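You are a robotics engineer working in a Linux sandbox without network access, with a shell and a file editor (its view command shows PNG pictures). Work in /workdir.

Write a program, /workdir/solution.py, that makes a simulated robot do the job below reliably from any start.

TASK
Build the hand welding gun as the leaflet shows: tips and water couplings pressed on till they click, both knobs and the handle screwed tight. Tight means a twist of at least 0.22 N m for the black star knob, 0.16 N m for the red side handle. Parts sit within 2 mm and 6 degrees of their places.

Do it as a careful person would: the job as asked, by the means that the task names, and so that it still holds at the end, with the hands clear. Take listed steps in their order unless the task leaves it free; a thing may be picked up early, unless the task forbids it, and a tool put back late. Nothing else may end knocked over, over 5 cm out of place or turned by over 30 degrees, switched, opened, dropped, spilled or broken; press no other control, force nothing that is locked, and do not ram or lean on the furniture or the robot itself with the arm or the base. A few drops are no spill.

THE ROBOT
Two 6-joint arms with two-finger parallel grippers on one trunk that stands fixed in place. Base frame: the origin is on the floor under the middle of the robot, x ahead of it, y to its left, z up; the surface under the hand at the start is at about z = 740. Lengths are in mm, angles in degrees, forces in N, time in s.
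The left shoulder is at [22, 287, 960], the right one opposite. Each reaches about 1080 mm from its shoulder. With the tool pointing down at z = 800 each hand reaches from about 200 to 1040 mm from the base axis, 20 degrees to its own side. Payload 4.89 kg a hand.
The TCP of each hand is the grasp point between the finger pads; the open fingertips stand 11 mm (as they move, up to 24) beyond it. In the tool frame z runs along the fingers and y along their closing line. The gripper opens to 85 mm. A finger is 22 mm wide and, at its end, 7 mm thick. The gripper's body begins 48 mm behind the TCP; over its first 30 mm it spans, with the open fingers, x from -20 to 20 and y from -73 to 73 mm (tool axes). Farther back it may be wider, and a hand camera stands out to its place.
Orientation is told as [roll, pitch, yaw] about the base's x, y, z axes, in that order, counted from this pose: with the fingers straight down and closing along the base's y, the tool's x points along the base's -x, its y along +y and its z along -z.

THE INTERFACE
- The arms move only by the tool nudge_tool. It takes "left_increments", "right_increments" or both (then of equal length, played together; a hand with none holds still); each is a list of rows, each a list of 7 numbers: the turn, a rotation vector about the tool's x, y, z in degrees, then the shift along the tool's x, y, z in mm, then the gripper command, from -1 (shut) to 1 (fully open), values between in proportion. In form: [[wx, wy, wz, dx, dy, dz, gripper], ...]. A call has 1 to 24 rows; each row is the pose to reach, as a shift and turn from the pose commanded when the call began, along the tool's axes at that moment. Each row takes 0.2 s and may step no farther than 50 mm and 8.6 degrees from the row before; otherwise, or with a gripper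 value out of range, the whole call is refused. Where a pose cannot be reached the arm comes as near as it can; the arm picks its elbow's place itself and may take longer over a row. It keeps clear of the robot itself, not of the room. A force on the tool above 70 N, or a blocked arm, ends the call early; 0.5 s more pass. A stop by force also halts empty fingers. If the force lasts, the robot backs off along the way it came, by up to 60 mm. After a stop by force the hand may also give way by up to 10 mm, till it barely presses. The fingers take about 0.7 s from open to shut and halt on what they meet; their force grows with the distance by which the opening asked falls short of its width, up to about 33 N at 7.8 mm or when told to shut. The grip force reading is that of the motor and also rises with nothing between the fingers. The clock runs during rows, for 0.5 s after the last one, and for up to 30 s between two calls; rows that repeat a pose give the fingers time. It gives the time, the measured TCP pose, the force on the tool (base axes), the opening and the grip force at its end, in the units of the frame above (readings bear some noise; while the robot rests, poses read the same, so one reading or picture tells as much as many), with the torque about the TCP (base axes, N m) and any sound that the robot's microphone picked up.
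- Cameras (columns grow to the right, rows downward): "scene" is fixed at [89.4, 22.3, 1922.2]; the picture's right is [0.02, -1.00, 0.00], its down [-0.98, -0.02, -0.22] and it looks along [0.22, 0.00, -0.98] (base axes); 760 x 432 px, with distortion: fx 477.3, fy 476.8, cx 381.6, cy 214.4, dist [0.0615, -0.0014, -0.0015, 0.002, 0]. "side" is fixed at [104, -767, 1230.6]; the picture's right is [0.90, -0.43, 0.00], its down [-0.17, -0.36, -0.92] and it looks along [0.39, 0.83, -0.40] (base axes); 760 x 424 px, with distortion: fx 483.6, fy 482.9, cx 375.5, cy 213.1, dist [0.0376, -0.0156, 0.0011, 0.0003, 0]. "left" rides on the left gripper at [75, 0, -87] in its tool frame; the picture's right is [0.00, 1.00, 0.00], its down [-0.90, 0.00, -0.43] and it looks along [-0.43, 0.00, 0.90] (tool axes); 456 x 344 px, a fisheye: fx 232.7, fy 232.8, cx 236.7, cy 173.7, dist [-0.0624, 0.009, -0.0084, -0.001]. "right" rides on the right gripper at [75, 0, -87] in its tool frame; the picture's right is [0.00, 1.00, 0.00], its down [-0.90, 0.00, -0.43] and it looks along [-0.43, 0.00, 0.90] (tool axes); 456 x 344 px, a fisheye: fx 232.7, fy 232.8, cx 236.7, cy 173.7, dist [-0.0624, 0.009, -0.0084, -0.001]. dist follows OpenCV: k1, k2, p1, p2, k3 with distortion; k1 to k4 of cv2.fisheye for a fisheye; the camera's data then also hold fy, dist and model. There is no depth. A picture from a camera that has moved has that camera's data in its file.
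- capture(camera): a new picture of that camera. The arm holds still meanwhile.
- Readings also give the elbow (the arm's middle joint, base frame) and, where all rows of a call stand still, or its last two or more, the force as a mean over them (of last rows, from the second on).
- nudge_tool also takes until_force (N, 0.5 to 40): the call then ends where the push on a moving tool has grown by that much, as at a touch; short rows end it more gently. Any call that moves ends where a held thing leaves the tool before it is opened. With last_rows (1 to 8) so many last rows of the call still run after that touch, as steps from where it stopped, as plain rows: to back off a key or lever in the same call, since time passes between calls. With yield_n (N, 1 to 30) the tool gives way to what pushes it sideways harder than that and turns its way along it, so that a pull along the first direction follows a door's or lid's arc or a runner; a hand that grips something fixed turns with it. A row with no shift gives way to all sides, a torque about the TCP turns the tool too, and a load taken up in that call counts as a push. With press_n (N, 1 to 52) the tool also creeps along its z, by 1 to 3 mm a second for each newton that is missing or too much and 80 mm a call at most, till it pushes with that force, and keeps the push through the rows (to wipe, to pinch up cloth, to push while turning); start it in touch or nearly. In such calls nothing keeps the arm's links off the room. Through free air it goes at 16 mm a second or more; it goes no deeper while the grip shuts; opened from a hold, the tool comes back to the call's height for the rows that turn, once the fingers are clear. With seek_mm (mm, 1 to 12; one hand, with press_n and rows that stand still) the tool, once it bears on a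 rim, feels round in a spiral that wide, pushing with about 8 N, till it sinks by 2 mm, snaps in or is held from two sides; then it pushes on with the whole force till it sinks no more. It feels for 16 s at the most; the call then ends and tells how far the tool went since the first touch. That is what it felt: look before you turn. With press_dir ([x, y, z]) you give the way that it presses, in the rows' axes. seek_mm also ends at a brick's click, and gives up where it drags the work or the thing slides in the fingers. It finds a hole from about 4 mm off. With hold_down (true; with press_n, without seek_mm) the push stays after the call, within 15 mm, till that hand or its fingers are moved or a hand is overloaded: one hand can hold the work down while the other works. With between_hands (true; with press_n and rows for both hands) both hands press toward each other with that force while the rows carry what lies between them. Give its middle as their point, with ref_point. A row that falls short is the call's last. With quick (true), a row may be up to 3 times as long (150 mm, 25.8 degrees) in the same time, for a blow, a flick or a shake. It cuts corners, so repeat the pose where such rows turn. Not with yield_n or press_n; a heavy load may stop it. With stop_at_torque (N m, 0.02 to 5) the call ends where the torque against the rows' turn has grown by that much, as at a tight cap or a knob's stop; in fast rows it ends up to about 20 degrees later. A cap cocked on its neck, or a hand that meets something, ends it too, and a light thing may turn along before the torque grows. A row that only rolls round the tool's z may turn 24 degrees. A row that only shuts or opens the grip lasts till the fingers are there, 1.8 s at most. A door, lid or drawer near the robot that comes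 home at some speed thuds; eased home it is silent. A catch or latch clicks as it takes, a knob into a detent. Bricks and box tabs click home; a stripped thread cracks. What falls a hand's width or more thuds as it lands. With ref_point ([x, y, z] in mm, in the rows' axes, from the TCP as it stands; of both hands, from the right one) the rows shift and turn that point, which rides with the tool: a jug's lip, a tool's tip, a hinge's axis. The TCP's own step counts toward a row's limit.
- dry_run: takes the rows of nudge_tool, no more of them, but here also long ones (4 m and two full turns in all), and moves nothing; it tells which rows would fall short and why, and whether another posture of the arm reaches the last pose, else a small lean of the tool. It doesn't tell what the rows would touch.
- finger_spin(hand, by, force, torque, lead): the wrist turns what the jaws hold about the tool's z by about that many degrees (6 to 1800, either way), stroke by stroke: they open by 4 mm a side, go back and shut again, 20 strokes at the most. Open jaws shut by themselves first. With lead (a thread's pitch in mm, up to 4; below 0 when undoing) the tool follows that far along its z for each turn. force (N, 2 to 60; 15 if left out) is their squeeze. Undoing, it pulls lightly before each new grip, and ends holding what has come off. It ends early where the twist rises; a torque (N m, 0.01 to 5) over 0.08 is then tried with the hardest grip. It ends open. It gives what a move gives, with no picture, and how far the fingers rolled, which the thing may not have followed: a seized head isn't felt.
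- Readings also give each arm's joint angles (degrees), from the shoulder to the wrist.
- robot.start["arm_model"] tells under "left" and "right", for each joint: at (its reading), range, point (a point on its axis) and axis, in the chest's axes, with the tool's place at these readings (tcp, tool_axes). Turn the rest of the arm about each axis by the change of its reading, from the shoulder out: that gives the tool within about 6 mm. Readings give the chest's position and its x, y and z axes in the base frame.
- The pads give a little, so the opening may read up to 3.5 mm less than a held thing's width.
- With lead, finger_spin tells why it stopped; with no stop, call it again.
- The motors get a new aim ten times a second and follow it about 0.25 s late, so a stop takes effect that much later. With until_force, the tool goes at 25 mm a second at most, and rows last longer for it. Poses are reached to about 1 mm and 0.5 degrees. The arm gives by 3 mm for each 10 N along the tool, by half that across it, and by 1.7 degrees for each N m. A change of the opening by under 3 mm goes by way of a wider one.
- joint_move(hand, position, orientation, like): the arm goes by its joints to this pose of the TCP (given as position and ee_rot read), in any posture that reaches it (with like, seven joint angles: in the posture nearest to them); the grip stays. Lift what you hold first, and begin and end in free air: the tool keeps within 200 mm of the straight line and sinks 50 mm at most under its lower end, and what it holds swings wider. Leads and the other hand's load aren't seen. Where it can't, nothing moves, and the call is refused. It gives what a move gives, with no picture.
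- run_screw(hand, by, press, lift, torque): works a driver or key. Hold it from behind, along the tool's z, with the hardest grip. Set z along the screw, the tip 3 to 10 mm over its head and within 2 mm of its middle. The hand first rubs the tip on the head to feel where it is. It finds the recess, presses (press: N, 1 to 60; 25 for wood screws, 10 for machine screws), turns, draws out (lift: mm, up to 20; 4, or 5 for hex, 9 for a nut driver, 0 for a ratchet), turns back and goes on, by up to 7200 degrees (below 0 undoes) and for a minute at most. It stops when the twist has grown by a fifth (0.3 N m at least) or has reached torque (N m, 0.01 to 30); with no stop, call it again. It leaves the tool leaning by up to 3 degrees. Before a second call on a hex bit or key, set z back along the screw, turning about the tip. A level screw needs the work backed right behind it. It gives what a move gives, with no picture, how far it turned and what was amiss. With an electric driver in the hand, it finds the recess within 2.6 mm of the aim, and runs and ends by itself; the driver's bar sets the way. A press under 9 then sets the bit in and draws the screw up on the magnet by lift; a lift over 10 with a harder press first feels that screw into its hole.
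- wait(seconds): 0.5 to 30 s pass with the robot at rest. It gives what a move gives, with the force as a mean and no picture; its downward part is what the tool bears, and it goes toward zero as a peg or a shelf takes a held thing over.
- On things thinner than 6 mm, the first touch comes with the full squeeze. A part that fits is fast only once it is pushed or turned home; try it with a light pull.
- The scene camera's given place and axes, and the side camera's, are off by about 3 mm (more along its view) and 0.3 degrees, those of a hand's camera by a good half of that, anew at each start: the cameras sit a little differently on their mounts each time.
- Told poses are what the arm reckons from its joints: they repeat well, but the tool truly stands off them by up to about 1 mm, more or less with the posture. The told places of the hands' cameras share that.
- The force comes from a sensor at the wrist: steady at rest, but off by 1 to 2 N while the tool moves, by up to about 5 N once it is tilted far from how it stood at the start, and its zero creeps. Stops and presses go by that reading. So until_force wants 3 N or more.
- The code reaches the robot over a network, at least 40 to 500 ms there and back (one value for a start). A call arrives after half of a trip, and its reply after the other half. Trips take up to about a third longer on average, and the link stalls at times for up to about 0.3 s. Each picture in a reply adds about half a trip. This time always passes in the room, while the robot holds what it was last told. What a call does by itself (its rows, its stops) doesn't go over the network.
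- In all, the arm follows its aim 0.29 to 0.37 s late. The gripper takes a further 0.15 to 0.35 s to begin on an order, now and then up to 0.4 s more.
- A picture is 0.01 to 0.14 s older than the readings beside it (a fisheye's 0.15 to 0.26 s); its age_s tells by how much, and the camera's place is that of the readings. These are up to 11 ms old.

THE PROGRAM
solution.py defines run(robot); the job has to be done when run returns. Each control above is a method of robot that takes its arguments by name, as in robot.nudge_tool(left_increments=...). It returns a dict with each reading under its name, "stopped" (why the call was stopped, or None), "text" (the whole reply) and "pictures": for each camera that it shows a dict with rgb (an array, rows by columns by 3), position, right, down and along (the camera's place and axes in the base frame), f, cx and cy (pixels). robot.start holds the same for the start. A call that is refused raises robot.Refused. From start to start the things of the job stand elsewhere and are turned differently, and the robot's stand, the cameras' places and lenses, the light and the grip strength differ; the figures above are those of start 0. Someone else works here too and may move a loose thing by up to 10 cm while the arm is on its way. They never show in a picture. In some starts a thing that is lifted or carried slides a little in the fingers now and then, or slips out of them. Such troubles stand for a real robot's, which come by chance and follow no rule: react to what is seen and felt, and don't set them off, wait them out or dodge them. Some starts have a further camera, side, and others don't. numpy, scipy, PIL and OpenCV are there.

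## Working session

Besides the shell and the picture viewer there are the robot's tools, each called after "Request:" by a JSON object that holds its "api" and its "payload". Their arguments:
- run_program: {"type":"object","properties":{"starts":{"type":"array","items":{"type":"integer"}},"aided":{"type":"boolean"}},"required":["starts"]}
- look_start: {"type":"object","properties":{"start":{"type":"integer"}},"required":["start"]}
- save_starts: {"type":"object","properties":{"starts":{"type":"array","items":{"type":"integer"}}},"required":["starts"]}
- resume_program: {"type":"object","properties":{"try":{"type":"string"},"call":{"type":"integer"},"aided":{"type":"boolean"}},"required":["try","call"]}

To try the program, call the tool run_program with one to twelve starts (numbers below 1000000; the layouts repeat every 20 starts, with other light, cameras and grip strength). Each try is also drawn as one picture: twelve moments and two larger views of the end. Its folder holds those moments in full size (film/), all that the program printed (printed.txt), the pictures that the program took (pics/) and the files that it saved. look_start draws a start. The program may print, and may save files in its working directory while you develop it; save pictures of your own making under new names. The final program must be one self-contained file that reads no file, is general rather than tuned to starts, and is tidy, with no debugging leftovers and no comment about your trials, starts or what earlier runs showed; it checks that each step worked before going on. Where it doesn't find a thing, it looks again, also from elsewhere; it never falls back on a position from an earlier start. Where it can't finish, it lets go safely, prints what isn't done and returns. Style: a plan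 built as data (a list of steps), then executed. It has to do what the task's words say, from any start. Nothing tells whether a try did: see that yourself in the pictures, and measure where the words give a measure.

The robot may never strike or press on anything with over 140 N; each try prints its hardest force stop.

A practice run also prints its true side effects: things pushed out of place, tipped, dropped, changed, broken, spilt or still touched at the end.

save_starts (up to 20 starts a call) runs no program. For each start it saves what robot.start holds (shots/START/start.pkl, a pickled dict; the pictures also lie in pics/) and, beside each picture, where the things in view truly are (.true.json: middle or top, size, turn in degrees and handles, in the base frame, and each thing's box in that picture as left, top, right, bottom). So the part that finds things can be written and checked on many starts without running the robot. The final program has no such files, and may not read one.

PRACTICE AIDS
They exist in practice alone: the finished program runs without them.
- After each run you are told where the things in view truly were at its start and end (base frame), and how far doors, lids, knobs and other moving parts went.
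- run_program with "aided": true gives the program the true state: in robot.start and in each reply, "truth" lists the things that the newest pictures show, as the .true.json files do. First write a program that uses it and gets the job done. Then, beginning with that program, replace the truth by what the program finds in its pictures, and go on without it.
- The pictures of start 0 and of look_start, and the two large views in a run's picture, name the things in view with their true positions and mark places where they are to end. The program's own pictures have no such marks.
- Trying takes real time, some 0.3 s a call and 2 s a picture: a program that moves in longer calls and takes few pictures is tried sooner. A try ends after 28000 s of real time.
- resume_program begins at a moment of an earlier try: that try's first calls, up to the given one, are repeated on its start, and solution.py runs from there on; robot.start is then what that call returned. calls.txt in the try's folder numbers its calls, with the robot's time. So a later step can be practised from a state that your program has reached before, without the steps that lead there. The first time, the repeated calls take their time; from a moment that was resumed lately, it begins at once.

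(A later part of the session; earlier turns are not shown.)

```bash
cd /workdir; ls; ls dev src runs; wc -l src/*.py; cd dev; python3 rs.py 17
```

```text
__pycache__
dev
m0.png
m1.png
pics
runs
shots
solution.py
src
start0
t.png
t2.png
t3.png
dev:
all.py
base.py
cam.py
data.py
debug.py
e1.py
e2.py
e3.py
e4.py
e5.py
e6.py
e7.py
ed.py
fitjig.py
fitjig2.py
fitjig3.py
fitp2.py
fitp3.py
fitp4.py
fitparts.py
fw.py
fw2.py
jigpar.pkl
jigpar2.pkl
leaf.py
lg.sh
lib.py
mem.log
mk.sh
mont.py
rs.py
sheet.py
side1.py
sv.py
t1.py
t10.out
t10.py
t11.py
t12.py
t13.py
t14.py
t15.py
t16.py
t17.py
t18.py
t19.py
t2.py
t3.py
t4.py
t5.py
t6.py
t7.py
t8.py
t9.py
truth.py
views0.pkl
worlds.pkl

runs:
002_start0
003_start0
004_start0
005_start0
006_start0
007_start0
008_start20
008_start21
009_start22
009_start23
009_start24
009_start25
009_start26
009_start27
009_start28
009_start31
009_start35
009_start36
009_start38
009_start39
010_start0
011_start22
012_start23
013_start23
014_start23
015_start22
015_start24
015_start26
016_start22
017_start40
017_start41
017_start44
017_start45
017_start46
017_start47
017_start48
017_start49
017_start50
017_start55

src:
a_head.py
b_shape.py
c_models.py
cc_kinds.py
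d_vision.py
dd_ground.py
e_detect.py
f_arm.py
g_plan.py
h_scene.py
i_work.py
y_steps.py
z_main.py
   68 src/a_head.py
  141 src/b_shape.py
  235 src/c_models.py
   75 src/cc_kinds.py
  124 src/d_vision.py
   35 src/dd_ground.py
  237 src/e_detect.py
  176 src/f_arm.py
  113 src/g_plan.py
  169 src/h_scene.py
  342 src/i_work.py
   30 src/y_steps.py
   13 src/z_main.py
 1758 total
##### 017_start40
cal rjig0.8 cal ljig0.78
[bush on the #68 v29] B v31 -1.7,1.1@0.04 TROUBLE the flanged bush is not between the fingers; look v32 71,-27 z1.0 m0.29
[long arm on #101 v37] wayL9/lean30 L0.1,-0.2,6.1 S-0.7,-0.2,1.7
[short arm o #122 v42] L0.2,0.1,45.0 S-0.2,0.4,0.8
[clevis pin  #161 v52] B v54 0.0,0.4@0.29 TROUBLE the clevis pin is not between the fingers; B v56 -0.4,-0.5@0.3 TROUBLE the clevis pin is not between the fingers; B v58 -0.4,-0.6@0.32 TROUBLE the clevis pin is not between the fingers; B v60 -0.2,0.2@0.31 TROUBLE the clevis pin is not between the fingers; B v62 -0.5,-0.2@0.31 TROUBLE the clevis pin is not between the fingers; B v64 0.0,-0.2@0.3 TROUBLE the clevis pin is not between the fingers; B v66 -0.1,-0.4@0.32 TROUBLE the clevis pin is not between the fingers;
##### 017_start41
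cal rjig0.8 cal ljig0.8
[long arm on #87 v34] uncovering star knob; G v38 -0.6,0.1@0.44|z0.4,p-0.0@0.51 OOR wayL10/lean30
[air cylinde #159 v49] placed v54 1.6,-0.2@0.61
[clevis pin  #178 v54] B v56 0.2,0.1@0.43 #190 stopped in row 5 (left hand): the held thing left the tool; the commanded pose is now the measured one TROUBLE stopped in row 5 (left hand): the held thing left the tool; the commanded pose is now the measured one; refound clevis pin [569.45 -200.91 758. ] [0. 0. -1.] 0.21;
[clevis pin  #215 v64] detour inf None; G v67 -0.1,-0.1@0.37|z-0.6,p-0.0@0.38 TROUBLE no way to take hold; detour inf None; G v72 -0.8,-0.6@0.36|z-1.2,p0.0@0.36 TROUBLE no way to take hold; detour inf None; G v77 -0.7,-0.6@0.39|z-1.1,p-0.0@0.41 TROUBLE no way to take hold; detour inf None; look v80 -0,-0 z-1.0 m0.12 TROUBLE no way to take hold; detour inf None; G v87 -0.5,-0.7@0.38|z-0.8,p-0.0@0.4 G v88 -0.3,-0.5@0.42|z-0.7,p-0.0@0.43 TROUBLE no way to take hold; detour inf None; G v92 -0.5,-0.8@0.37|z-1.3,p-0.0@0.41 G v93 -0.6,-0.7@0.44|z-1.1,p-0.0@0.45 TROUBLE no way to take hold; detour inf None; look v95 -0,0 z-1.0 m0.12 G v97 -0.7,-0.2@0.4|z-1.3,p-0.0@0.41 TROUBLE no way to take hold;
##### 017_start44
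cal rjig0.82 cal ljig0.78 found tip [625.27 35.49 751.35] 0.0 1.0 0.12;
[bush on the #68 v29] L0.5,-1.0,2.5 S0.7,-1.7,-1.5
[long arm on #88 v34] OOR TROUBLE no way to take hold; detour inf None; TROUBLE the long arm cannot be gripped where it lies; detour inf None; TROUBLE the long arm cannot be gripped where it lies; detour inf None; TROUBLE the long arm cannot be gripped where it lies; detour inf None; TROUBLE the long arm cannot be gripped where it lies; detour inf None; TROUBLE the long arm cannot be gripped where it lies; detour inf None; TROUBLE the long arm cannot be gripped where it lies;
##### 017_start45
cal rjig0.77 cal ljig0.81
[bush on the #84 v35] wayR3/lean0
[long arm on #105 v40] wayR0/lean0 G v43 -0.2,-0.9@0.6|z1.0,p-0.2@0.73 L-0.1,0.0,1.9
[short arm o #124 v45] L-0.4,0.3,61.4 S-0.1,0.2,0.9
[clevis pin  #165 v55] L-0.6,-0.3,8.2 S-2.2,0.5,1.6
[clevis pin  #185 v60] B v62 -0.1,0.2@0.47
[shunt on it #204 v65] L-0.1,0.4,1.4
[collar on t #242 v75] wayR1/lean0 L-0.1,0.1,5.6 S-0.8,-0.6,1.1
[spacer on t #264 v80] wayR0/lean0
[spacer on t #283 v85] wayR0/lean0 L-0.4,0.0,1.5
[spacer on t #302 v90] wayR0/lean0 L-0.7,-0.4,1.6
[side plate  #321 v95] wayR0/lean0 G v98 -0.3,-0.5@0.74|z0.9,p-0.4@0.89 G v99 0.3,0.3@0.67|z1.0,p-0.5@0.8 L-0.3,-0.6,3.7 S-0.7,-2.1,0.5
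[knob on the #341 v100] wayR0/lean0 L0.0,0.1,8.0 roll1110 roll900 roll181T
[knob on the #363 v105] wayR0/lean0 L-0.0,0.3,8.2 roll1040 roll900 roll228T placed v110 -1.7,0.3@0.32
[tip on the  #385 v110] wayR6/lean0 B v112 -1.3,0.6@0.49 L-8.2,0.4,0.9 S-0.6,-0.1,1.8
[tip on the  #407 v115] wayR3/lean0 look v116 5,1 z0.0 m0.23 L7.4,0.2,0.3 P12 P17 P23!-1,-0,1
[side handle #430 v120] wayR0/lean0 L-0.8,-0.1,2.7 roll1020 roll39T
[red couplin #451 v125] wayR0/lean0 L0.4,0.1,8.2 S-0.5,-1.0,4.5 P12!-0,-1,1
[blue coupli #472 v130] wayR0/lean0 L0.1,0.2,6.8 P12!-0,0,2
##### 017_start46
cal rjig0.79 cal ljig0.79 found tip [641.61 -132.03 751.35] 0.0 1.0 0.12; found tip [311.18 -198.17 751.35] 0.0 1.0 0.11; found blue coupling [381.68 -396.15 760.5 ] 0.0 1.0 0.1;
[bush on the #67 v29] B v31 0.3,-0.1@0.47 G v32 0.2,0.1@0.35|z0.8,p-0.0@0.42 L-0.1,0.1,18.4 S-0.5,0.6,0.8
[long arm on #87 v34] OOR wayL15/lean45 placed v39 0.2,1.5@0.57
[short arm o #125 v39] L0.8,0.1,61.3 S-0.2,-0.5,1.2
[air cylinde #145 v44] L0.0,0.1,1.4
[clevis pin  #164 v49] B v51 -0.3,0.2@0.48 G v52 0.6,0.5@0.3|z1.0,p-0.0@0.31 L-0.2,-0.2,10.6 S-1.3,-0.9,2.0 S-0.9,0.2,1.9
[clevis pin  #185 v54] B v56 0.1,0.1@0.43 L-0.2,0.3,1.6
[shunt on it #204 v59] L-0.3,-0.2,1.2
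[collar on t #242 v69] wayL5/lean15
[spacer on t #261 v74] B v76 0.0,0.0@0.0 TROUBLE the nylon spacer is not between the fingers; look v77 -0,-6 z0.0 m0.12 TROUBLE no way to take hold; look v78 9,-3 z0.0 m0.12 TROUBLE no way to take hold; wayR3/lean0
[spacer on t #303 v83] detour inf None; TROUBLE the tip cannot be gripped where it lies; detour inf None; TROUBLE the tip cannot be gripped where it lies; detour inf None; TROUBLE the tip cannot be gripped where it lies; detour inf None; TROUBLE the tip cannot be gripped where it lies; detour inf None; TROUBLE the tip cannot be gripped where it lies; detour inf None; TROUBLE the tip cannot be gripped where it lies; detour inf None; TROUBLE the tip cannot be gripped where it lies;
##### 017_start47
cal rjig0.8 cal ljig0.79 found leaflet [801.16 234.88 872.5 ] -0.06 1.0 0.08; found blue coupling [577.69 -147.85 749.35] 83.13 0.0 0.15;
[bush on the #68 v29] G v33 1.0,1.0@0.24|z6.5,p0.0@0.72 L0.2,-0.2,16.8 S-0.8,-0.6,-1.3
[long arm on #88 v34] OOR wayL10/lean30 OOR G v37 3.4,0.1@0.73|z5.2,p1.8@0.79 #128 stopped in row 8 (left hand): the held thing left the tool; the commanded pose is now the measured one TROUBLE stopped in row 8 (left hand): the held thing left the tool; the commanded pose is now the measured one; refound long arm [331.72 469.04 760. ] [0. 0. 1.] 0.39; OOR wayL10/lean30 G v43 3.0,0.2@0.77|z4.2,p1.5@0.83 L-0.2,0.0,2.2 S0.3,-1.5,1.9
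[short arm o #160 v45] L0.6,0.1,61.0 S-0.2,-0.1,0.5
[air cylinde #181 v50] B v52 0.3,-0.0@0.47
[clevis pin  #201 v55] B v57 -0.0,-0.2@0.45
[spacer on t #296 v80] look v81 -64,60 z1.0 m0.40
[knob on the #377 v101] L1.1,0.0,14.2 S0.6,0.2,7.2 roll1090 roll900 roll204T
[knob on the #400 v106] detour 12.59 None; wayL4/lean0 B v108 0.0,0.0@0.0 TROUBLE the star knob is not between the fingers; detour 12.57 None; wayL4/lean0 B v110 0.0,0.0@0.0 TROUBLE the star knob is not between the fingers; detour 12.57 None; wayL4/lean0 B v112 0.0,0.0@0.0 TROUBLE the star knob is not between the fingers; detour 12.57 None; wayL4/lean0 B v114 0.0,0.0@0.0 TROUBLE the star knob is not between the fingers; detour 12.57 None; wayL4/lean0 B v116 0.0,0.0@0.0 TROUBLE the star knob is not between the fingers; detour 12.57 None; wayL4/lean0 B v118 0.0,0.0@0.0 TROUBLE the star knob is not between the fingers; detour 12.57 None; wayL4/lean0 B v120 0.0,0.0@0.0 TROUBLE the star knob is not between the fingers;
##### 017_start48
cal rjig0.76 cal ljig0.81
[bush on the #68 v29] L-0.3,-0.6,15.9 S0.1,-1.2,-3.3
[long arm on #88 v34] G v37 0.6,-0.5@0.67|z-1.9,p-0.4@0.78
[air cylinde #127 v44] B v46 0.2,1.3@0.44
[clevis pin  #147 v49] B v51 -0.2,-0.2@0.37 G v52 0.3,0.7@0.39|z0.4,p-0.0@0.37
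[clevis pin  #166 v54] B v56 -0.2,-0.4@0.49
[shunt on it #185 v59] L0.2,0.0,4.2 S-0.9,0.7,-1.1
[collar on t #205 v64] look v65 3,0 z1.0 m0.28 L-0.3,0.2,-1.2
[spacer on t #243 v74] L0.5,-0.0,44.2 S-0.1,-0.9,-1.0
[spacer on t #263 v79] L0.2,-0.1,14.2 S0.9,-0.7,-0.7
[spacer on t #283 v84] wayL3/lean0
[side plate  #302 v89] G v93 -0.7,-0.9@0.7|z-0.9,p-0.4@0.85 L0.3,0.2,17.6 S-0.1,0.2,-1.2
[knob on the #323 v94] L1.4,0.6,5.7 roll1090 roll900 roll202T
[knob on the #345 v99] L0.7,0.1,6.4 roll1060 roll900 roll228T placed v104 -1.1,-0.1@0.3
[tip on the  #367 v104] G v107 -1.3,0.2@0.72|z-2.3,p0.0@0.89 L-5.7,-0.0,0.3 P12!-2,-0,0 placed v109 -1.6,-0.3@0.69
[tip on the  #388 v109] wayL5/lean0 L10.7,0.3,0.1 S9.8,1.5,-2.5 P12 P17 P23 P30 P38 TROUBLE the tip does not snap in; TROUBLE there is no place to put the tip down; TROUBLE there is no place to put the tip down; TROUBLE there is no place to put the tip down; TROUBLE there is no place to put the tip down; TROUBLE there is no place to put the tip down; TROUBLE there is no place to put the tip down;
##### 017_start49
cal rjig0.79 cal ljig0.8 found leaflet [949. 435.27 872.5 ] 5.38 1.0 0.07; found shunt [931.68 97.91 747. ] -109.88 1.0 0.07;
[bush on the #83 v35] TROUBLE the flanged bush has left the fingers; #97 stopped in row 1 (left hand): the held thing left the tool; the commanded pose is now the measured one TROUBLE stopped in row 1 (left hand): the held thing left the tool; the commanded pose is now the measured one; refound flanged bush [435.05 -204.41 750.5 ] [0. 0. 1.] 0.23; wayR2/lean0
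[long arm on #168 v67] L1.2,0.5,15.1 S0.4,-1.2,0.7
[short arm o #190 v72] L-0.1,0.3,1.3
[air cylinde #209 v77] B v79 -0.3,-0.3@0.49 #221 stopped in row 5 (left hand): the held thing left the tool; the commanded pose is now the measured one TROUBLE stopped in row 5 (left hand): the held thing left the tool; the commanded pose is now the measured one; refound air cylinder [648.39 642.64 759.65] [0. 0. 1.] 0.25; B v84 -0.2,0.2@0.47
[clevis pin  #247 v87] B v89 -0.5,0.2@0.41 L0.3,-0.3,1.5
[clevis pin  #266 v92] wayL6/lean15 B v94 -0.8,0.0@0.45
[shunt on it #285 v97] wayL6/lean15 TROUBLE the robot refused: row 1 steps farther than a row can; nothing moved; wayL6/lean15 TROUBLE the hand did not get to its place; wayL6/lean15 TROUBLE the hand did not get to its place; wayL6/lean15 TROUBLE the hand did not get to its place; wayL6/lean15 TROUBLE the hand did not get to its place; wayL6/lean15 TROUBLE the hand did not get to its place; wayL6/lean15 TROUBLE the hand did not get to its place;
##### 017_start50
cal rjig0.8 cal ljig0.79 found star knob [588.96 -183.45 751. ] 169.8 -1.0 0.14; found star knob [438.88 -271.93 751. ] 160.52 -1.0 0.14; found red coupling [484.04 37.49 760.5 ] 0.0 1.0 0.12; found flanged bush [310.56 76.17 750.5 ] 0.0 1.0 0.12; found blue coupling [584.56 31.64 760.5 ] 0.0 1.0 0.07;
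[long arm on #87 v34] G v38 -0.0,0.5@0.69|z-1.1,p0.1@0.8
[air cylinde #126 v44] wayL5/lean0 B v46 -0.1,-0.8@0.48
[clevis pin  #146 v49] B v51 0.2,-1.1@0.28 TROUBLE the clevis pin is not between the fingers; B v53 -0.3,-1.2@0.29 TROUBLE the clevis pin is not between the fingers; B v55 0.0,-0.1@0.31 TROUBLE the clevis pin is not between the fingers; B v57 0.2,-0.6@0.34 TROUBLE the clevis pin is not between the fingers; B v59 0.1,-0.8@0.31 TROUBLE the clevis pin is not between the fingers; B v61 -0.3,-0.2@0.34 TROUBLE the clevis pin is not between the fingers; B v63 0.2,-0.3@0.38 G v64 -0.3,0.6@0.42|z-0.2,p0.0@0.41 placed v66 -0.1,-0.0@0.41
[clevis pin  #225 v66] B v68 -0.2,0.2@0.45 placed v71 0.0,-0.4@0.44
[shunt on it #244 v71] TROUBLE the fingers met something beside the shunt; wayL6/lean15 look v73 -54,51 z1.0 m0.11 look v74 -5,7 z1.0 m0.41 G v78 0.5,-0.2@0.5|z-0.5,p-5.8@0.62 L-0.6,-0.3,19.9 S-0.5,-0.7,2.6 S0.1,-0.2,0.7
[collar on t #282 v79] G v82 0.3,0.9@0.38|z0.3,p0.0@0.38
[collar on t #301 v84] refound steel collar [449.28 59.05 745.9 ] [0. 0. 1.] 0.17; wayR0/lean0
[spacer on t #370 v113] wayR0/lean0 L-0.6,0.3,43.7 S-0.9,0.2,-0.5
[spacer on t #390 v118] wayR0/lean0
[spacer on t #409 v123] wayR0/lean0 L-0.9,0.5,40.9 S-0.3,1.0,-0.5
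[side plate  #429 v128] wayR1/lean0
[knob on the #448 v133] detour inf None; wayR1/lean0 TROUBLE no way to take hold; wayR0/lean0 L0.4,0.7,13.7 S-0.5,1.2,5.9 roll920 roll900 roll361T
[knob on the #476 v139] detour inf None; wayR1/lean0 TROUBLE no way to take hold; wayR0/lean0 L0.9,0.5,6.5 roll1030 roll900 roll252T
[tip on the  #503 v145] wayR4/lean0 G v149 -0.2,-0.4@0.35|z-0.4,p0.0@0.36 L-7.8,0.1,0.1 P12 P17 P23!1,0,-1
[tip on the  #527 v150] wayR5/lean0 G v153 0.3,0.3@0.49|z2.2,p-0.0@0.63 G v154 0.4,0.1@0.47|z-2.6,p0.0@0.65 L11.5,-0.3,-0.1 S11.0,-3.1,-0.7 P12 P17 P23 P30 P38 TROUBLE the tip does not snap in; TROUBLE there is no place to put the tip down; TROUBLE there is no place to put the tip down; TROUBLE there is no place to put the tip down; TROUBLE there is no place to put the tip down; TROUBLE there is no place to put the tip down; TROUBLE there is no place to put the tip down;
##### 017_start55
cal rrack0.8 cal ljig0.78 found leaflet [993.96 171.07 872.5 ] -11.72 1.0 0.11; found red coupling [820.69 296.68 749.35] -8.98 0.0 0.21; found blue coupling [721.02 55.77 760.5 ] 0.0 1.0 0.12;
[long arm on #102 v40] L0.8,0.8,15.1 S0.8,0.4,1.1
[short arm o #123 v45] L1.2,-0.3,61.8 S-0.1,-0.3,0.8
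[air cylinde #143 v50] G v54 0.6,-0.5@0.55|z0.7,p1.2@0.69
[clevis pin  #163 v55] B v57 -0.5,-0.2@0.49
[clevis pin  #182 v60] look v61 NONE TROUBLE the clevis pin is not where it was; refound clevis pin [588.21 204.53 758. ] [0. 0. 1.] 0.25; look v65 NONE TROUBLE the clevis pin is not where it was; refound clevis pin [588.11 204.64 758. ] [0. 0. 1.] 0.23; look v69 NONE TROUBLE the clevis pin is not where it was; refound clevis pin [588.03 204.68 758. ] [0. 0. 1.] 0.24; look v73 NONE TROUBLE the clevis pin is not where it was; refound clevis pin [588.29 204.59 758. ] [0. 0. 1.] 0.25; look v77 NONE TROUBLE the clevis pin is not where it was; refound clevis pin [588.19 204.47 758. ] [0. 0. 1.] 0.25; look v81 NONE TROUBLE the clevis pin is not where it was; refound clevis pin [588.17 204.59 758. ] [0. 0. 1.] 0.25; look v85 NONE TROUBLE the clevis pin is not where it was;
```

```bash
cd /workdir/src; cat a_head.py b_shape.py c_models.py
```

```text
import contextlib
import functools
import itertools
from collections import namedtuple

import cv2
import numpy as np
from scipy import ndimage
from scipy.spatial.transform import Rotation

TABLE = 740.0                       # height of the bench top
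UP = np.array([0.0, 0.0, 1.0])


# ------------------------------------------------------------------ poses

def turn(vector):
    """Rotation matrix of a rotation vector in degrees."""
    return Rotation.from_rotvec(np.asarray(vector, float), degrees=True).as_matrix()


def turn_of(matrix):
    return Rotation.from_matrix(matrix[:3, :3]).as_rotvec(degrees=True)


def pose(position=(0, 0, 0), rotation=None):
    out = np.eye(4)
    out[:3, 3] = position
    if rotation is not None:
        out[:3, :3] = rotation
    return out


def flat(x, y, z, yaw=0.0):
    return pose((x, y, z), turn((0, 0, yaw)))


def step(six):
    """Pose of a shift (mm) and a rotation vector (degrees)."""
    return pose(six[:3], turn(six[3:]))


def inverse(frame):
    return pose(-frame[:3, :3].T @ frame[:3, 3], frame[:3, :3].T)


def apply(frame, points):
    return np.asarray(points, float) @ frame[:3, :3].T + frame[:3, 3]


def shifted(frame, by):
    return pose(frame[:3, 3] + by, frame[:3, :3])


def bearing(vector):
    return float(np.degrees(np.arctan2(vector[1], vector[0])))


def yaw_of(frame):
    return bearing(frame[:3, 0])


def unit(vector):
    return vector / np.maximum(np.linalg.norm(vector, axis=-1, keepdims=True), 1e-9)


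def wrap(angle):
    return (angle + 180.0) % 360.0 - 180.0


# ------------------------------------------------------------------ solid models

def rectangle(x0, x1, y0, y1):
    return [(x0, y0), (x1, y0), (x1, y1), (x0, y1)]


def arc(x, y, radius, start=0.0, end=360.0, count=12):
    angles = np.radians(np.linspace(start, end, count, endpoint=end - start != 360))
    return [(x + radius * np.cos(a), y + radius * np.sin(a)) for a in angles]


def across(axis):
    """Two unit vectors square to an axis and to each other."""
    first = unit(np.cross(axis, (0, 1, 0) if abs(axis[1]) < 0.9 else (1, 0, 0)))
    return first, np.cross(axis, first)


def circle(centre, radius, axis, count):
    """Points on a circle, and its direction at each."""
    u, v = across(np.asarray(axis, float))
    angles = np.arange(count)[:, None] * 2 * np.pi / count
    return centre + radius * (np.cos(angles) * u + np.sin(angles) * v), np.cos(angles) * v - np.sin(angles) * u


Solid = namedtuple("Solid", "normals offsets corners colour")
Relief = namedtuple("Relief", "origin heights colours")


class Shape:
    """A rigid thing: the edges a camera sees, and convex solids that hide and collide."""

    def __init__(self, colour):
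        self.colour = colour        # of the solids added next
        self.points, self.tangents = np.zeros((0, 3)), np.zeros((0, 3))
        self.rods, self.balls = [], []      # their outline depends on the viewpoint
        self.solids, self.holes = [], []

    def _add(self, points, tangents):
        self.points = np.vstack([self.points, points])
        self.tangents = np.vstack([self.tangents, tangents])

    def line(self, corners, z, spacing=3.0, frame=np.eye(4)):
        for a, b in zip(corners, corners[1:]):
            a, b = apply(frame, [(*a, z), (*b, z)])
            count = max(1, round(np.linalg.norm(b - a) / spacing))
            along = (np.arange(count)[:, None] + 0.5) / count
            self._add(a + along * (b - a), np.tile(unit(b - a), (count, 1)))

    def ring(self, centre, radius, axis=UP, count=24):
        self._add(*circle(centre, radius, axis, count))

    def solid(self, outline, z0, z1, frame=np.eye(4)):
        """A prism on a convex, anticlockwise outline."""
        outline = np.array(outline, float)
        sides = np.roll(outline, -1, 0) - outline
        normals = unit(np.c_[sides[:, 1], -sides[:, 0], np.zeros(len(sides))])
        offsets = np.r_[(normals[:, :2] * outline).sum(1), z1, -z0]
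        normals = np.vstack([normals, UP, -UP]) @ frame[:3, :3].T
        corners = apply(frame, [(x, y, z) for x, y in outline for z in (z0, z1)])
        self.solids.append(Solid(normals, offsets + normals @ frame[:3, 3], corners, self.colour))

    def block(self, x0, x1, y0, y1, z0, z1, rounded=1.0, spacing=3.0):
        self.solid(rectangle(x0, x1, y0, y1), z0, z1)
        for y in (y0, y1):
            self.line([(x0 + rounded, y), (x1 - rounded, y)], z1, spacing)
        for x in (x0, x1):
            self.line([(x, y0 + rounded), (x, y1 - rounded)], z1, spacing)

    def rod(self, start, end, radius, rims="", samples=4, taper=0.0):
        """A cylinder, or a cone that narrows by taper; rims names the ends that show a circle."""
        start, end = np.array(start, float), np.array(end, float)
        axis = unit(end - start)
        self.solid(arc(0, 0, radius - taper / 2), 0, np.linalg.norm(end - start),
                   pose(start, np.array([*across(axis), axis]).T))
        if samples:
            self.rods.append((start, end, radius, taper, samples))
        if "s" in rims:
            self.ring(start, radius, axis)
        if "e" in rims:
            self.ring(end, radius - taper, axis)

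    def post(self, x, y, radius, z0, z1, rims="", samples=4, taper=0.0):
        self.rod((x, y, z0), (x, y, z1), radius, rims, samples, taper)

    def hole(self, x, y, radius, z0, z1):
        self.holes.append(((x, y, z1), radius))
        for z in (z0, z1):
            self.ring((x, y, z), radius, count=16)

    def edges(self, eye):
        """Edge points and their directions, as seen from eye."""
        outlines = [circle(centre, radius, unit(eye - centre), 32) for centre, radius in self.balls]
        points, tangents = map(list, zip((self.points, self.tangents), *outlines))
        for start, end, radius, taper, samples in self.rods:
            axis = unit(end - start)
            out = eye - start - axis * ((eye - start) @ axis)
            near = min(1.0, radius / max(np.linalg.norm(out), 1e-6))
            for side in (1, -1):
                rim = near * unit(out) + side * np.sqrt(1 - near ** 2) * np.cross(axis, unit(out))
                first, run = start + radius * rim, end - start - taper * rim
                points.append(first + (np.arange(samples)[:, None] + 0.5) / samples * run)
                tangents.append(np.tile(unit(run), (samples, 1)))
        return np.vstack(points), np.vstack(tangents)

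    def hides(self, points, eye, margin=-0.6):
        """Which points lie behind a solid, each solid grown by margin."""
        hidden = np.zeros(len(points), bool)
        for solid in self.solids:
            rate = (eye - points) @ solid.normals.T
            rate[np.abs(rate) < 1e-9] = 1e-9
            t = (solid.offsets + margin - points @ solid.normals.T) / rate
            hidden |= np.where(rate < 0, t, 0).max(1) < np.where(rate > 0, t, 1).min(1).clip(max=1)
        return hidden

    def distance(self, points):
        """About how far each point lies outside the shape."""
        return np.min([(points @ solid.normals.T - solid.offsets).max(1) for solid in self.solids], 0)

    def corners(self):
        return np.vstack([solid.corners for solid in self.solids])

    def relief(self, frame, cell=1.0, border=0):
        """The shape seen from straight above, on a grid: heights (-inf beside it) and colours."""
        corners = apply(frame, self.corners())[:, :2] / cell
        origin = np.floor(corners.min(0)).astype(int) - border
        size = np.ceil(corners.max(0)).astype(int) + border + 1 - origin
        heights, colours = np.full(size, -np.inf), np.full(size, "", object)
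        for solid in self.solids:
            normals = solid.normals @ frame[:3, :3].T
            corners = apply(frame, solid.corners)[:, :2] / cell - origin
            (x0, y0), (x1, y1) = corners.min(0).astype(int), corners.max(0).astype(int) + 1
            places = cell * (np.stack(np.mgrid[x0:x1, y0:y1], -1) + origin)
            room = solid.offsets + normals @ frame[:3, 3] - places @ normals[:, :2].T
            slope = np.where(np.abs(normals[:, 2]) < 1e-6, 1e-6, normals[:, 2])
            top, bottom = (room / slope)[..., slope > 0].min(-1), (room / slope)[..., slope < 0].max(-1)
            seen = (top >= bottom) & (top > heights[x0:x1, y0:y1])
            heights[x0:x1, y0:y1][seen] = top[seen]
            colours[x0:x1, y0:y1][seen] = solid.colour
        return Relief(origin, heights, colours)


# ------------------------------------------------------------------ the jig and the parts
# The gun's frame has its origin on the bench under the pivot pin, x toward the tips and
# y toward the long arm's side. Each part's frame has its origin on its underside.

PIVOT, STUD_PLAIN, STUD_THREADED = (0, 0), (-35, -110), (15, -110)
STUD_BUS, STUD_ARM = (41, -57), (41, 0)
POST, ARM_EYE = (-83, -130), (-83, 0)
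SOCKET_BLUE, SOCKET_RED, STUD_HANDLE = (-157, -107), (-157, -67), (-157, -12)
STUB_X, SHOULDER = 119.0, 17.5      # the stubs that take the tips; how far from its arm's middle a tip stops
GROOVES, TIP_IN_TRAY = (-22, 22), 16.0      # where the axes of the tips lie in their tray
DECK = 36.0                         # height of the gun's base plate


def jig_shape():
    s = Shape("navy")
    s.solid(rectangle(-196, 108, -143, 31), 0, 14)
    s.colour = "steel"
    s.block(-192, 70.8, -141.8, 21.1, 25, DECK - 0.3, rounded=14, spacing=5)
    s.post(*STUD_HANDLE, 3.6, 82, 93, samples=3)
    s.post(*POST, 9.75, DECK + 3, 57.8, "e")
    s.hole(*POST, 4.6, 50, 57.8)
    s.post(*PIVOT, 5.8, DECK, 48, samples=3)
    s.post(*PIVOT, 3.85, 54, 102.5, samples=10)
    s.post(*STUD_PLAIN, 3.85, 41, 86, samples=10)
    s.post(*STUD_PLAIN, 2.5, 86, 92, samples=0)
    s.post(*STUD_THREADED, 3.85, 41, 102.5, samples=10)
    s.post(*STUD_BUS, 3.85, 57, 75)
    s.post(*STUD_BUS, 2.5, 75, 80, samples=0)
    s.colour = "cream"
    s.block(78.8, 91, -125, 15, 13, 40, rounded=3, spacing=5)
    s.block(-71.2, -54.8, -8.2, 8.2, DECK, 41, rounded=2)
    s.colour = "copper"
    s.block(-124, 35.5, -119.8, -100.2, DECK, 40, rounded=2, spacing=5)
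    s.block(-124, 27, -67.1, -46.9, DECK, 41, rounded=2, spacing=5)
    s.block(26.8, 68.7, -68.1, -45.9, DECK, 57, rounded=2)
    s.colour = "teal"
    s.solid(rectangle(-190, -124, -123, 13), DECK, 82)
    for socket, colour in ((SOCKET_BLUE, "blue"), (SOCKET_RED, "red")):
        s.colour = colour
        s.post(*socket, 13.85, 82, 82.7, "e", samples=0)
        s.colour = "brass"
        s.post(*socket, 8.8, 82, 92.6, "e", samples=0)
        s.hole(*socket, 5.4, 85, 92.6)
    return s


def backdrop_shape():
    """The back of the bench and the wall, in the gun's frame: no place for a hand."""
    s = Shape("bench")
    s.solid(rectangle(-700, 700, 295, 450), 0, 260)
    s.solid(rectangle(-700, 700, 395, 450), 0, 900)
    return s


def leaflet_shape():
    """The leaning front of a folded card; x runs from its lower edge to the back."""
    s = Shape("cream")
    s.solid([(0, 0), (153, 0), (153, 265)], -213, 213, step((0, 0, 0, 90, 0, 0)))
    s.line(rectangle(0, 306, -213, 213) + [(0, -213)], 0, 10, step((0, 0, 0, 0, -60, 0)))
    return s


def rack_shape():
    s = Shape("cream")
    s.block(-87.5, 87.5, -20, 20, 0, 27, rounded=4)
    for x in (-66, -22, 22, 66):
        s.hole(x, 0, 5, 10, 27)
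    return s


def tray_shape():
    s = Shape("cream")
    s.block(-18, 18, -45, 45, 0, 6.5, rounded=3)
    for y in GROOVES:
        s.colour = "cream"
        s.solid(rectangle(-17, 17, y - 11, y + 11), 0, 11.4)
        s.colour = "copper"
        s.solid(rectangle(-10, 10, y - 7, y + 7), 0, 11.5)
    return s


def bush_shape():
    s = Shape("brass")
    s.post(0, 0, 14.9, 0, 5.3, "se", samples=0)
    s.post(0, 0, 8.85, 5.3, 21, "se")
    s.hole(0, 0, 7, 0, 21)
    return s


def add_stub(s, x, side):
    s.rod((x, side * 8.7, 8), (x, side * SHOULDER, 8), 6.9, samples=3)
    s.rod((x, side * SHOULDER, 8), (x, side * 27, 8), 5.3, samples=3)


def long_arm_shape():
    s = Shape("copper")
    for k in (1, -1):
        s.line([(-93, k * 8.7), (-21.8, k * 8.7), (-5, k * 14.8)], 16)
        s.line([(5, k * 14.8), (21.8, k * 8.7), (128, k * 8.7)], 16)
    for x in (-93.8, 129.3):
        s.line([(x, -7.5), (x, 7.5)], 16)
    s.solid(rectangle(-93.8, 129.3, -8.7, 8.7), 0, 16)
    s.solid([(-22, -8.7), (0, -15.5), (22, -8.7), (22, 8.7), (0, 15.5), (-22, 8.7)], 0, 16)
    s.hole(*PIVOT, 9.8, 0, 16)
    s.hole(*ARM_EYE, 4.75, 0, 16)
    add_stub(s, STUB_X, -1)
    s.colour = "steel"
    s.post(*STUD_ARM, 3.8, 16, 34)
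    s.post(*STUD_ARM, 2.5, 34, 40, samples=0)
    return s


def short_arm_shape():
    s = Shape("copper")
    s.block(-65.8, 115.1, -8.7, 8.7, 0, 15.8, rounded=2)
    for x in (0, -50):
        s.hole(x, 0, 4.75, 0, 16)
    add_stub(s, STUB_X - STUD_THREADED[0], 1)
    return s


def cylinder_shape():
    s = Shape("steel")
    s.post(65, 0, 10.2, 12, 22, "e", samples=0)
    lug = [(-47, 10.6), *arc(-65, 0, 10.6, 90, 270, 9), (-47, -10.6)]
    s.line(lug, 22)
    s.solid(lug, 12, 22)
    for x in (-65, 65):
        s.hole(x, 0, 4.4, 12, 22)
    s.rod((-33, 0, 17), (21, 0, 17), 15.2, samples=12)
    s.rod((36, 0, 17), (55, 0, 17), 3.6)
    for x in (-40, 28):
        s.colour = "navy"
        s.solid(rectangle(x - 7, x + 7, -17, 17), 0, 34)
        s.colour = "brass"
        s.post(x, 0, 4, 34, 39.3, "e", samples=0)
    return s


def pin_shape():
    s = Shape("steel")
    s.post(0, 0, 2.5, 0, 3, samples=0)
    s.post(0, 0, 3.85, 3, 22.5)
    s.post(0, 0, 8.8, 22.5, 36, "se")
    return s


def shunt_shape():
    s = Shape("copper")
    for y in (-28.5, 28.5):
        s.block(-11.6, 15.9, y - 9.8, y + 9.8, 0, 14, rounded=1.5)
        s.hole(0, y, 4.7, 0, 14)
    for radius in (24, 32.1):
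        s.line(arc(16, 0, radius, -80, 80, 25), 14)
    for a in range(-90, 90, 30):
        s.solid(arc(16, 0, 32.1, a, a + 30, 3) + arc(16, 0, 24, a + 30, a, 2), 0, 14)
    return s


def tube_shape(radius, height, colour):
    s = Shape(colour)
    s.post(0, 0, radius, 0, height, "se")
    s.hole(0, 0, 4.3, 0, height)
    return s


def plate_shape():
    s = Shape("yellow")
    rim = [*arc(0, 55, 15, 90, 162, 5), *arc(-35, -55, 15, 162, 270, 7), *arc(15, -55, 15, 270, 334, 5),
           *arc(41, -2, 15, 334, 360, 3), *arc(41, 55, 15, 0, 90, 6)]
    s.solid(rim, 0, 4.5)
    s.line(rim + rim[:1], 4.3, 4)
    for x, y in (PIVOT, STUD_PLAIN, STUD_THREADED):
        s.hole(x, y + 55, 4.4, 0, 4.3)
    s.solid([(-10, 4), (28, 4), *arc(9, 17.5, 19, 0, 180, 7)], -6, 6, step((0, 0, 0, 90, 0, 0)))
    return s


def knob_shape():
    s = Shape("black")
    s.post(0, 0, 9, 0, 6, samples=0)
    s.post(0, 0, 13, 6, 22, samples=0)
    s.hole(0, 0, 4.7, 0, 22)
    for a in range(0, 360, 60):
        x, y = 12.7 * np.cos(np.radians(a)), 12.7 * np.sin(np.radians(a))
        s.post(x, y, 5.1, 6, 20.5, samples=0)
        s.line(arc(x, y, 5.1, a - 70, a + 70, 7), 20.5)
    return s


def tip_shape():
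    """Axis z, from the mouth to the nose."""
    s = Shape("copper")
    s.post(0, 0, 7.9, 0, 15, "s", samples=8)
    s.hole(0, 0, 5.8, 0, 0)
    s.post(0, 0, 5.7, 15, 20.3, samples=0)
    s.post(0, 0, 2.5, 20.3, 22.7, samples=0)
    s.balls.append(((0, 0, 15), 7.9))
    return s


def coupling_shape(colour):
    s = Shape(colour)
    s.post(0, 0, 9.35, 11, 28, "se", samples=6)
    s.colour = "brass"
    s.post(0, 0, 4.85, 0, 11)
    s.post(0, 0, 4, 28, 41)
    s.ring((0, 0, 41), 3.5, count=16)
    return s


def handle_shape():
    s = Shape("red")
    s.post(0, 0, 18.8, 0, 6, "se", samples=0)
    s.post(0, 0, 14.3, 6, 82.2, "e", samples=14)
    s.post(0, 0, 11.4, 82.2, 85.3, "e", samples=0)
    return s


def reach_of_fingers(opening):
    """How far the fingertips stand beyond the TCP."""
    return np.sqrt(57.5 ** 2 - (opening / 2 - 5.7) ** 2) - 33.2


def gripper_boxes(opening):
    """The hand as boxes (x0, x1, y0, y1, z0, z1) in the tool's frame; fingers first, camera last."""
    tip, inner = reach_of_fingers(opening), opening / 2
    finger = [(11, inner, inner + 7.5, tip - 20, tip),
              (11, inner, inner + 13, tip - 38, tip - 20),
              (14, inner + 2, inner + 31, tip - 58, tip - 38),
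              (20, min(inner + 2, 12), max(inner + 31, 62), -80, tip - 48)]
    boxes = [(-x, x, *sorted((k * y0, k * y1)), z0, z1) for x, y0, y1, z0, z1 in finger for k in (1, -1)]
    return boxes + [(-30, 30, -40, 40, -90, -62), (-42, 42, -42, 42, -200, -80), (40, 95, -20, 20, -115, -70)]
```

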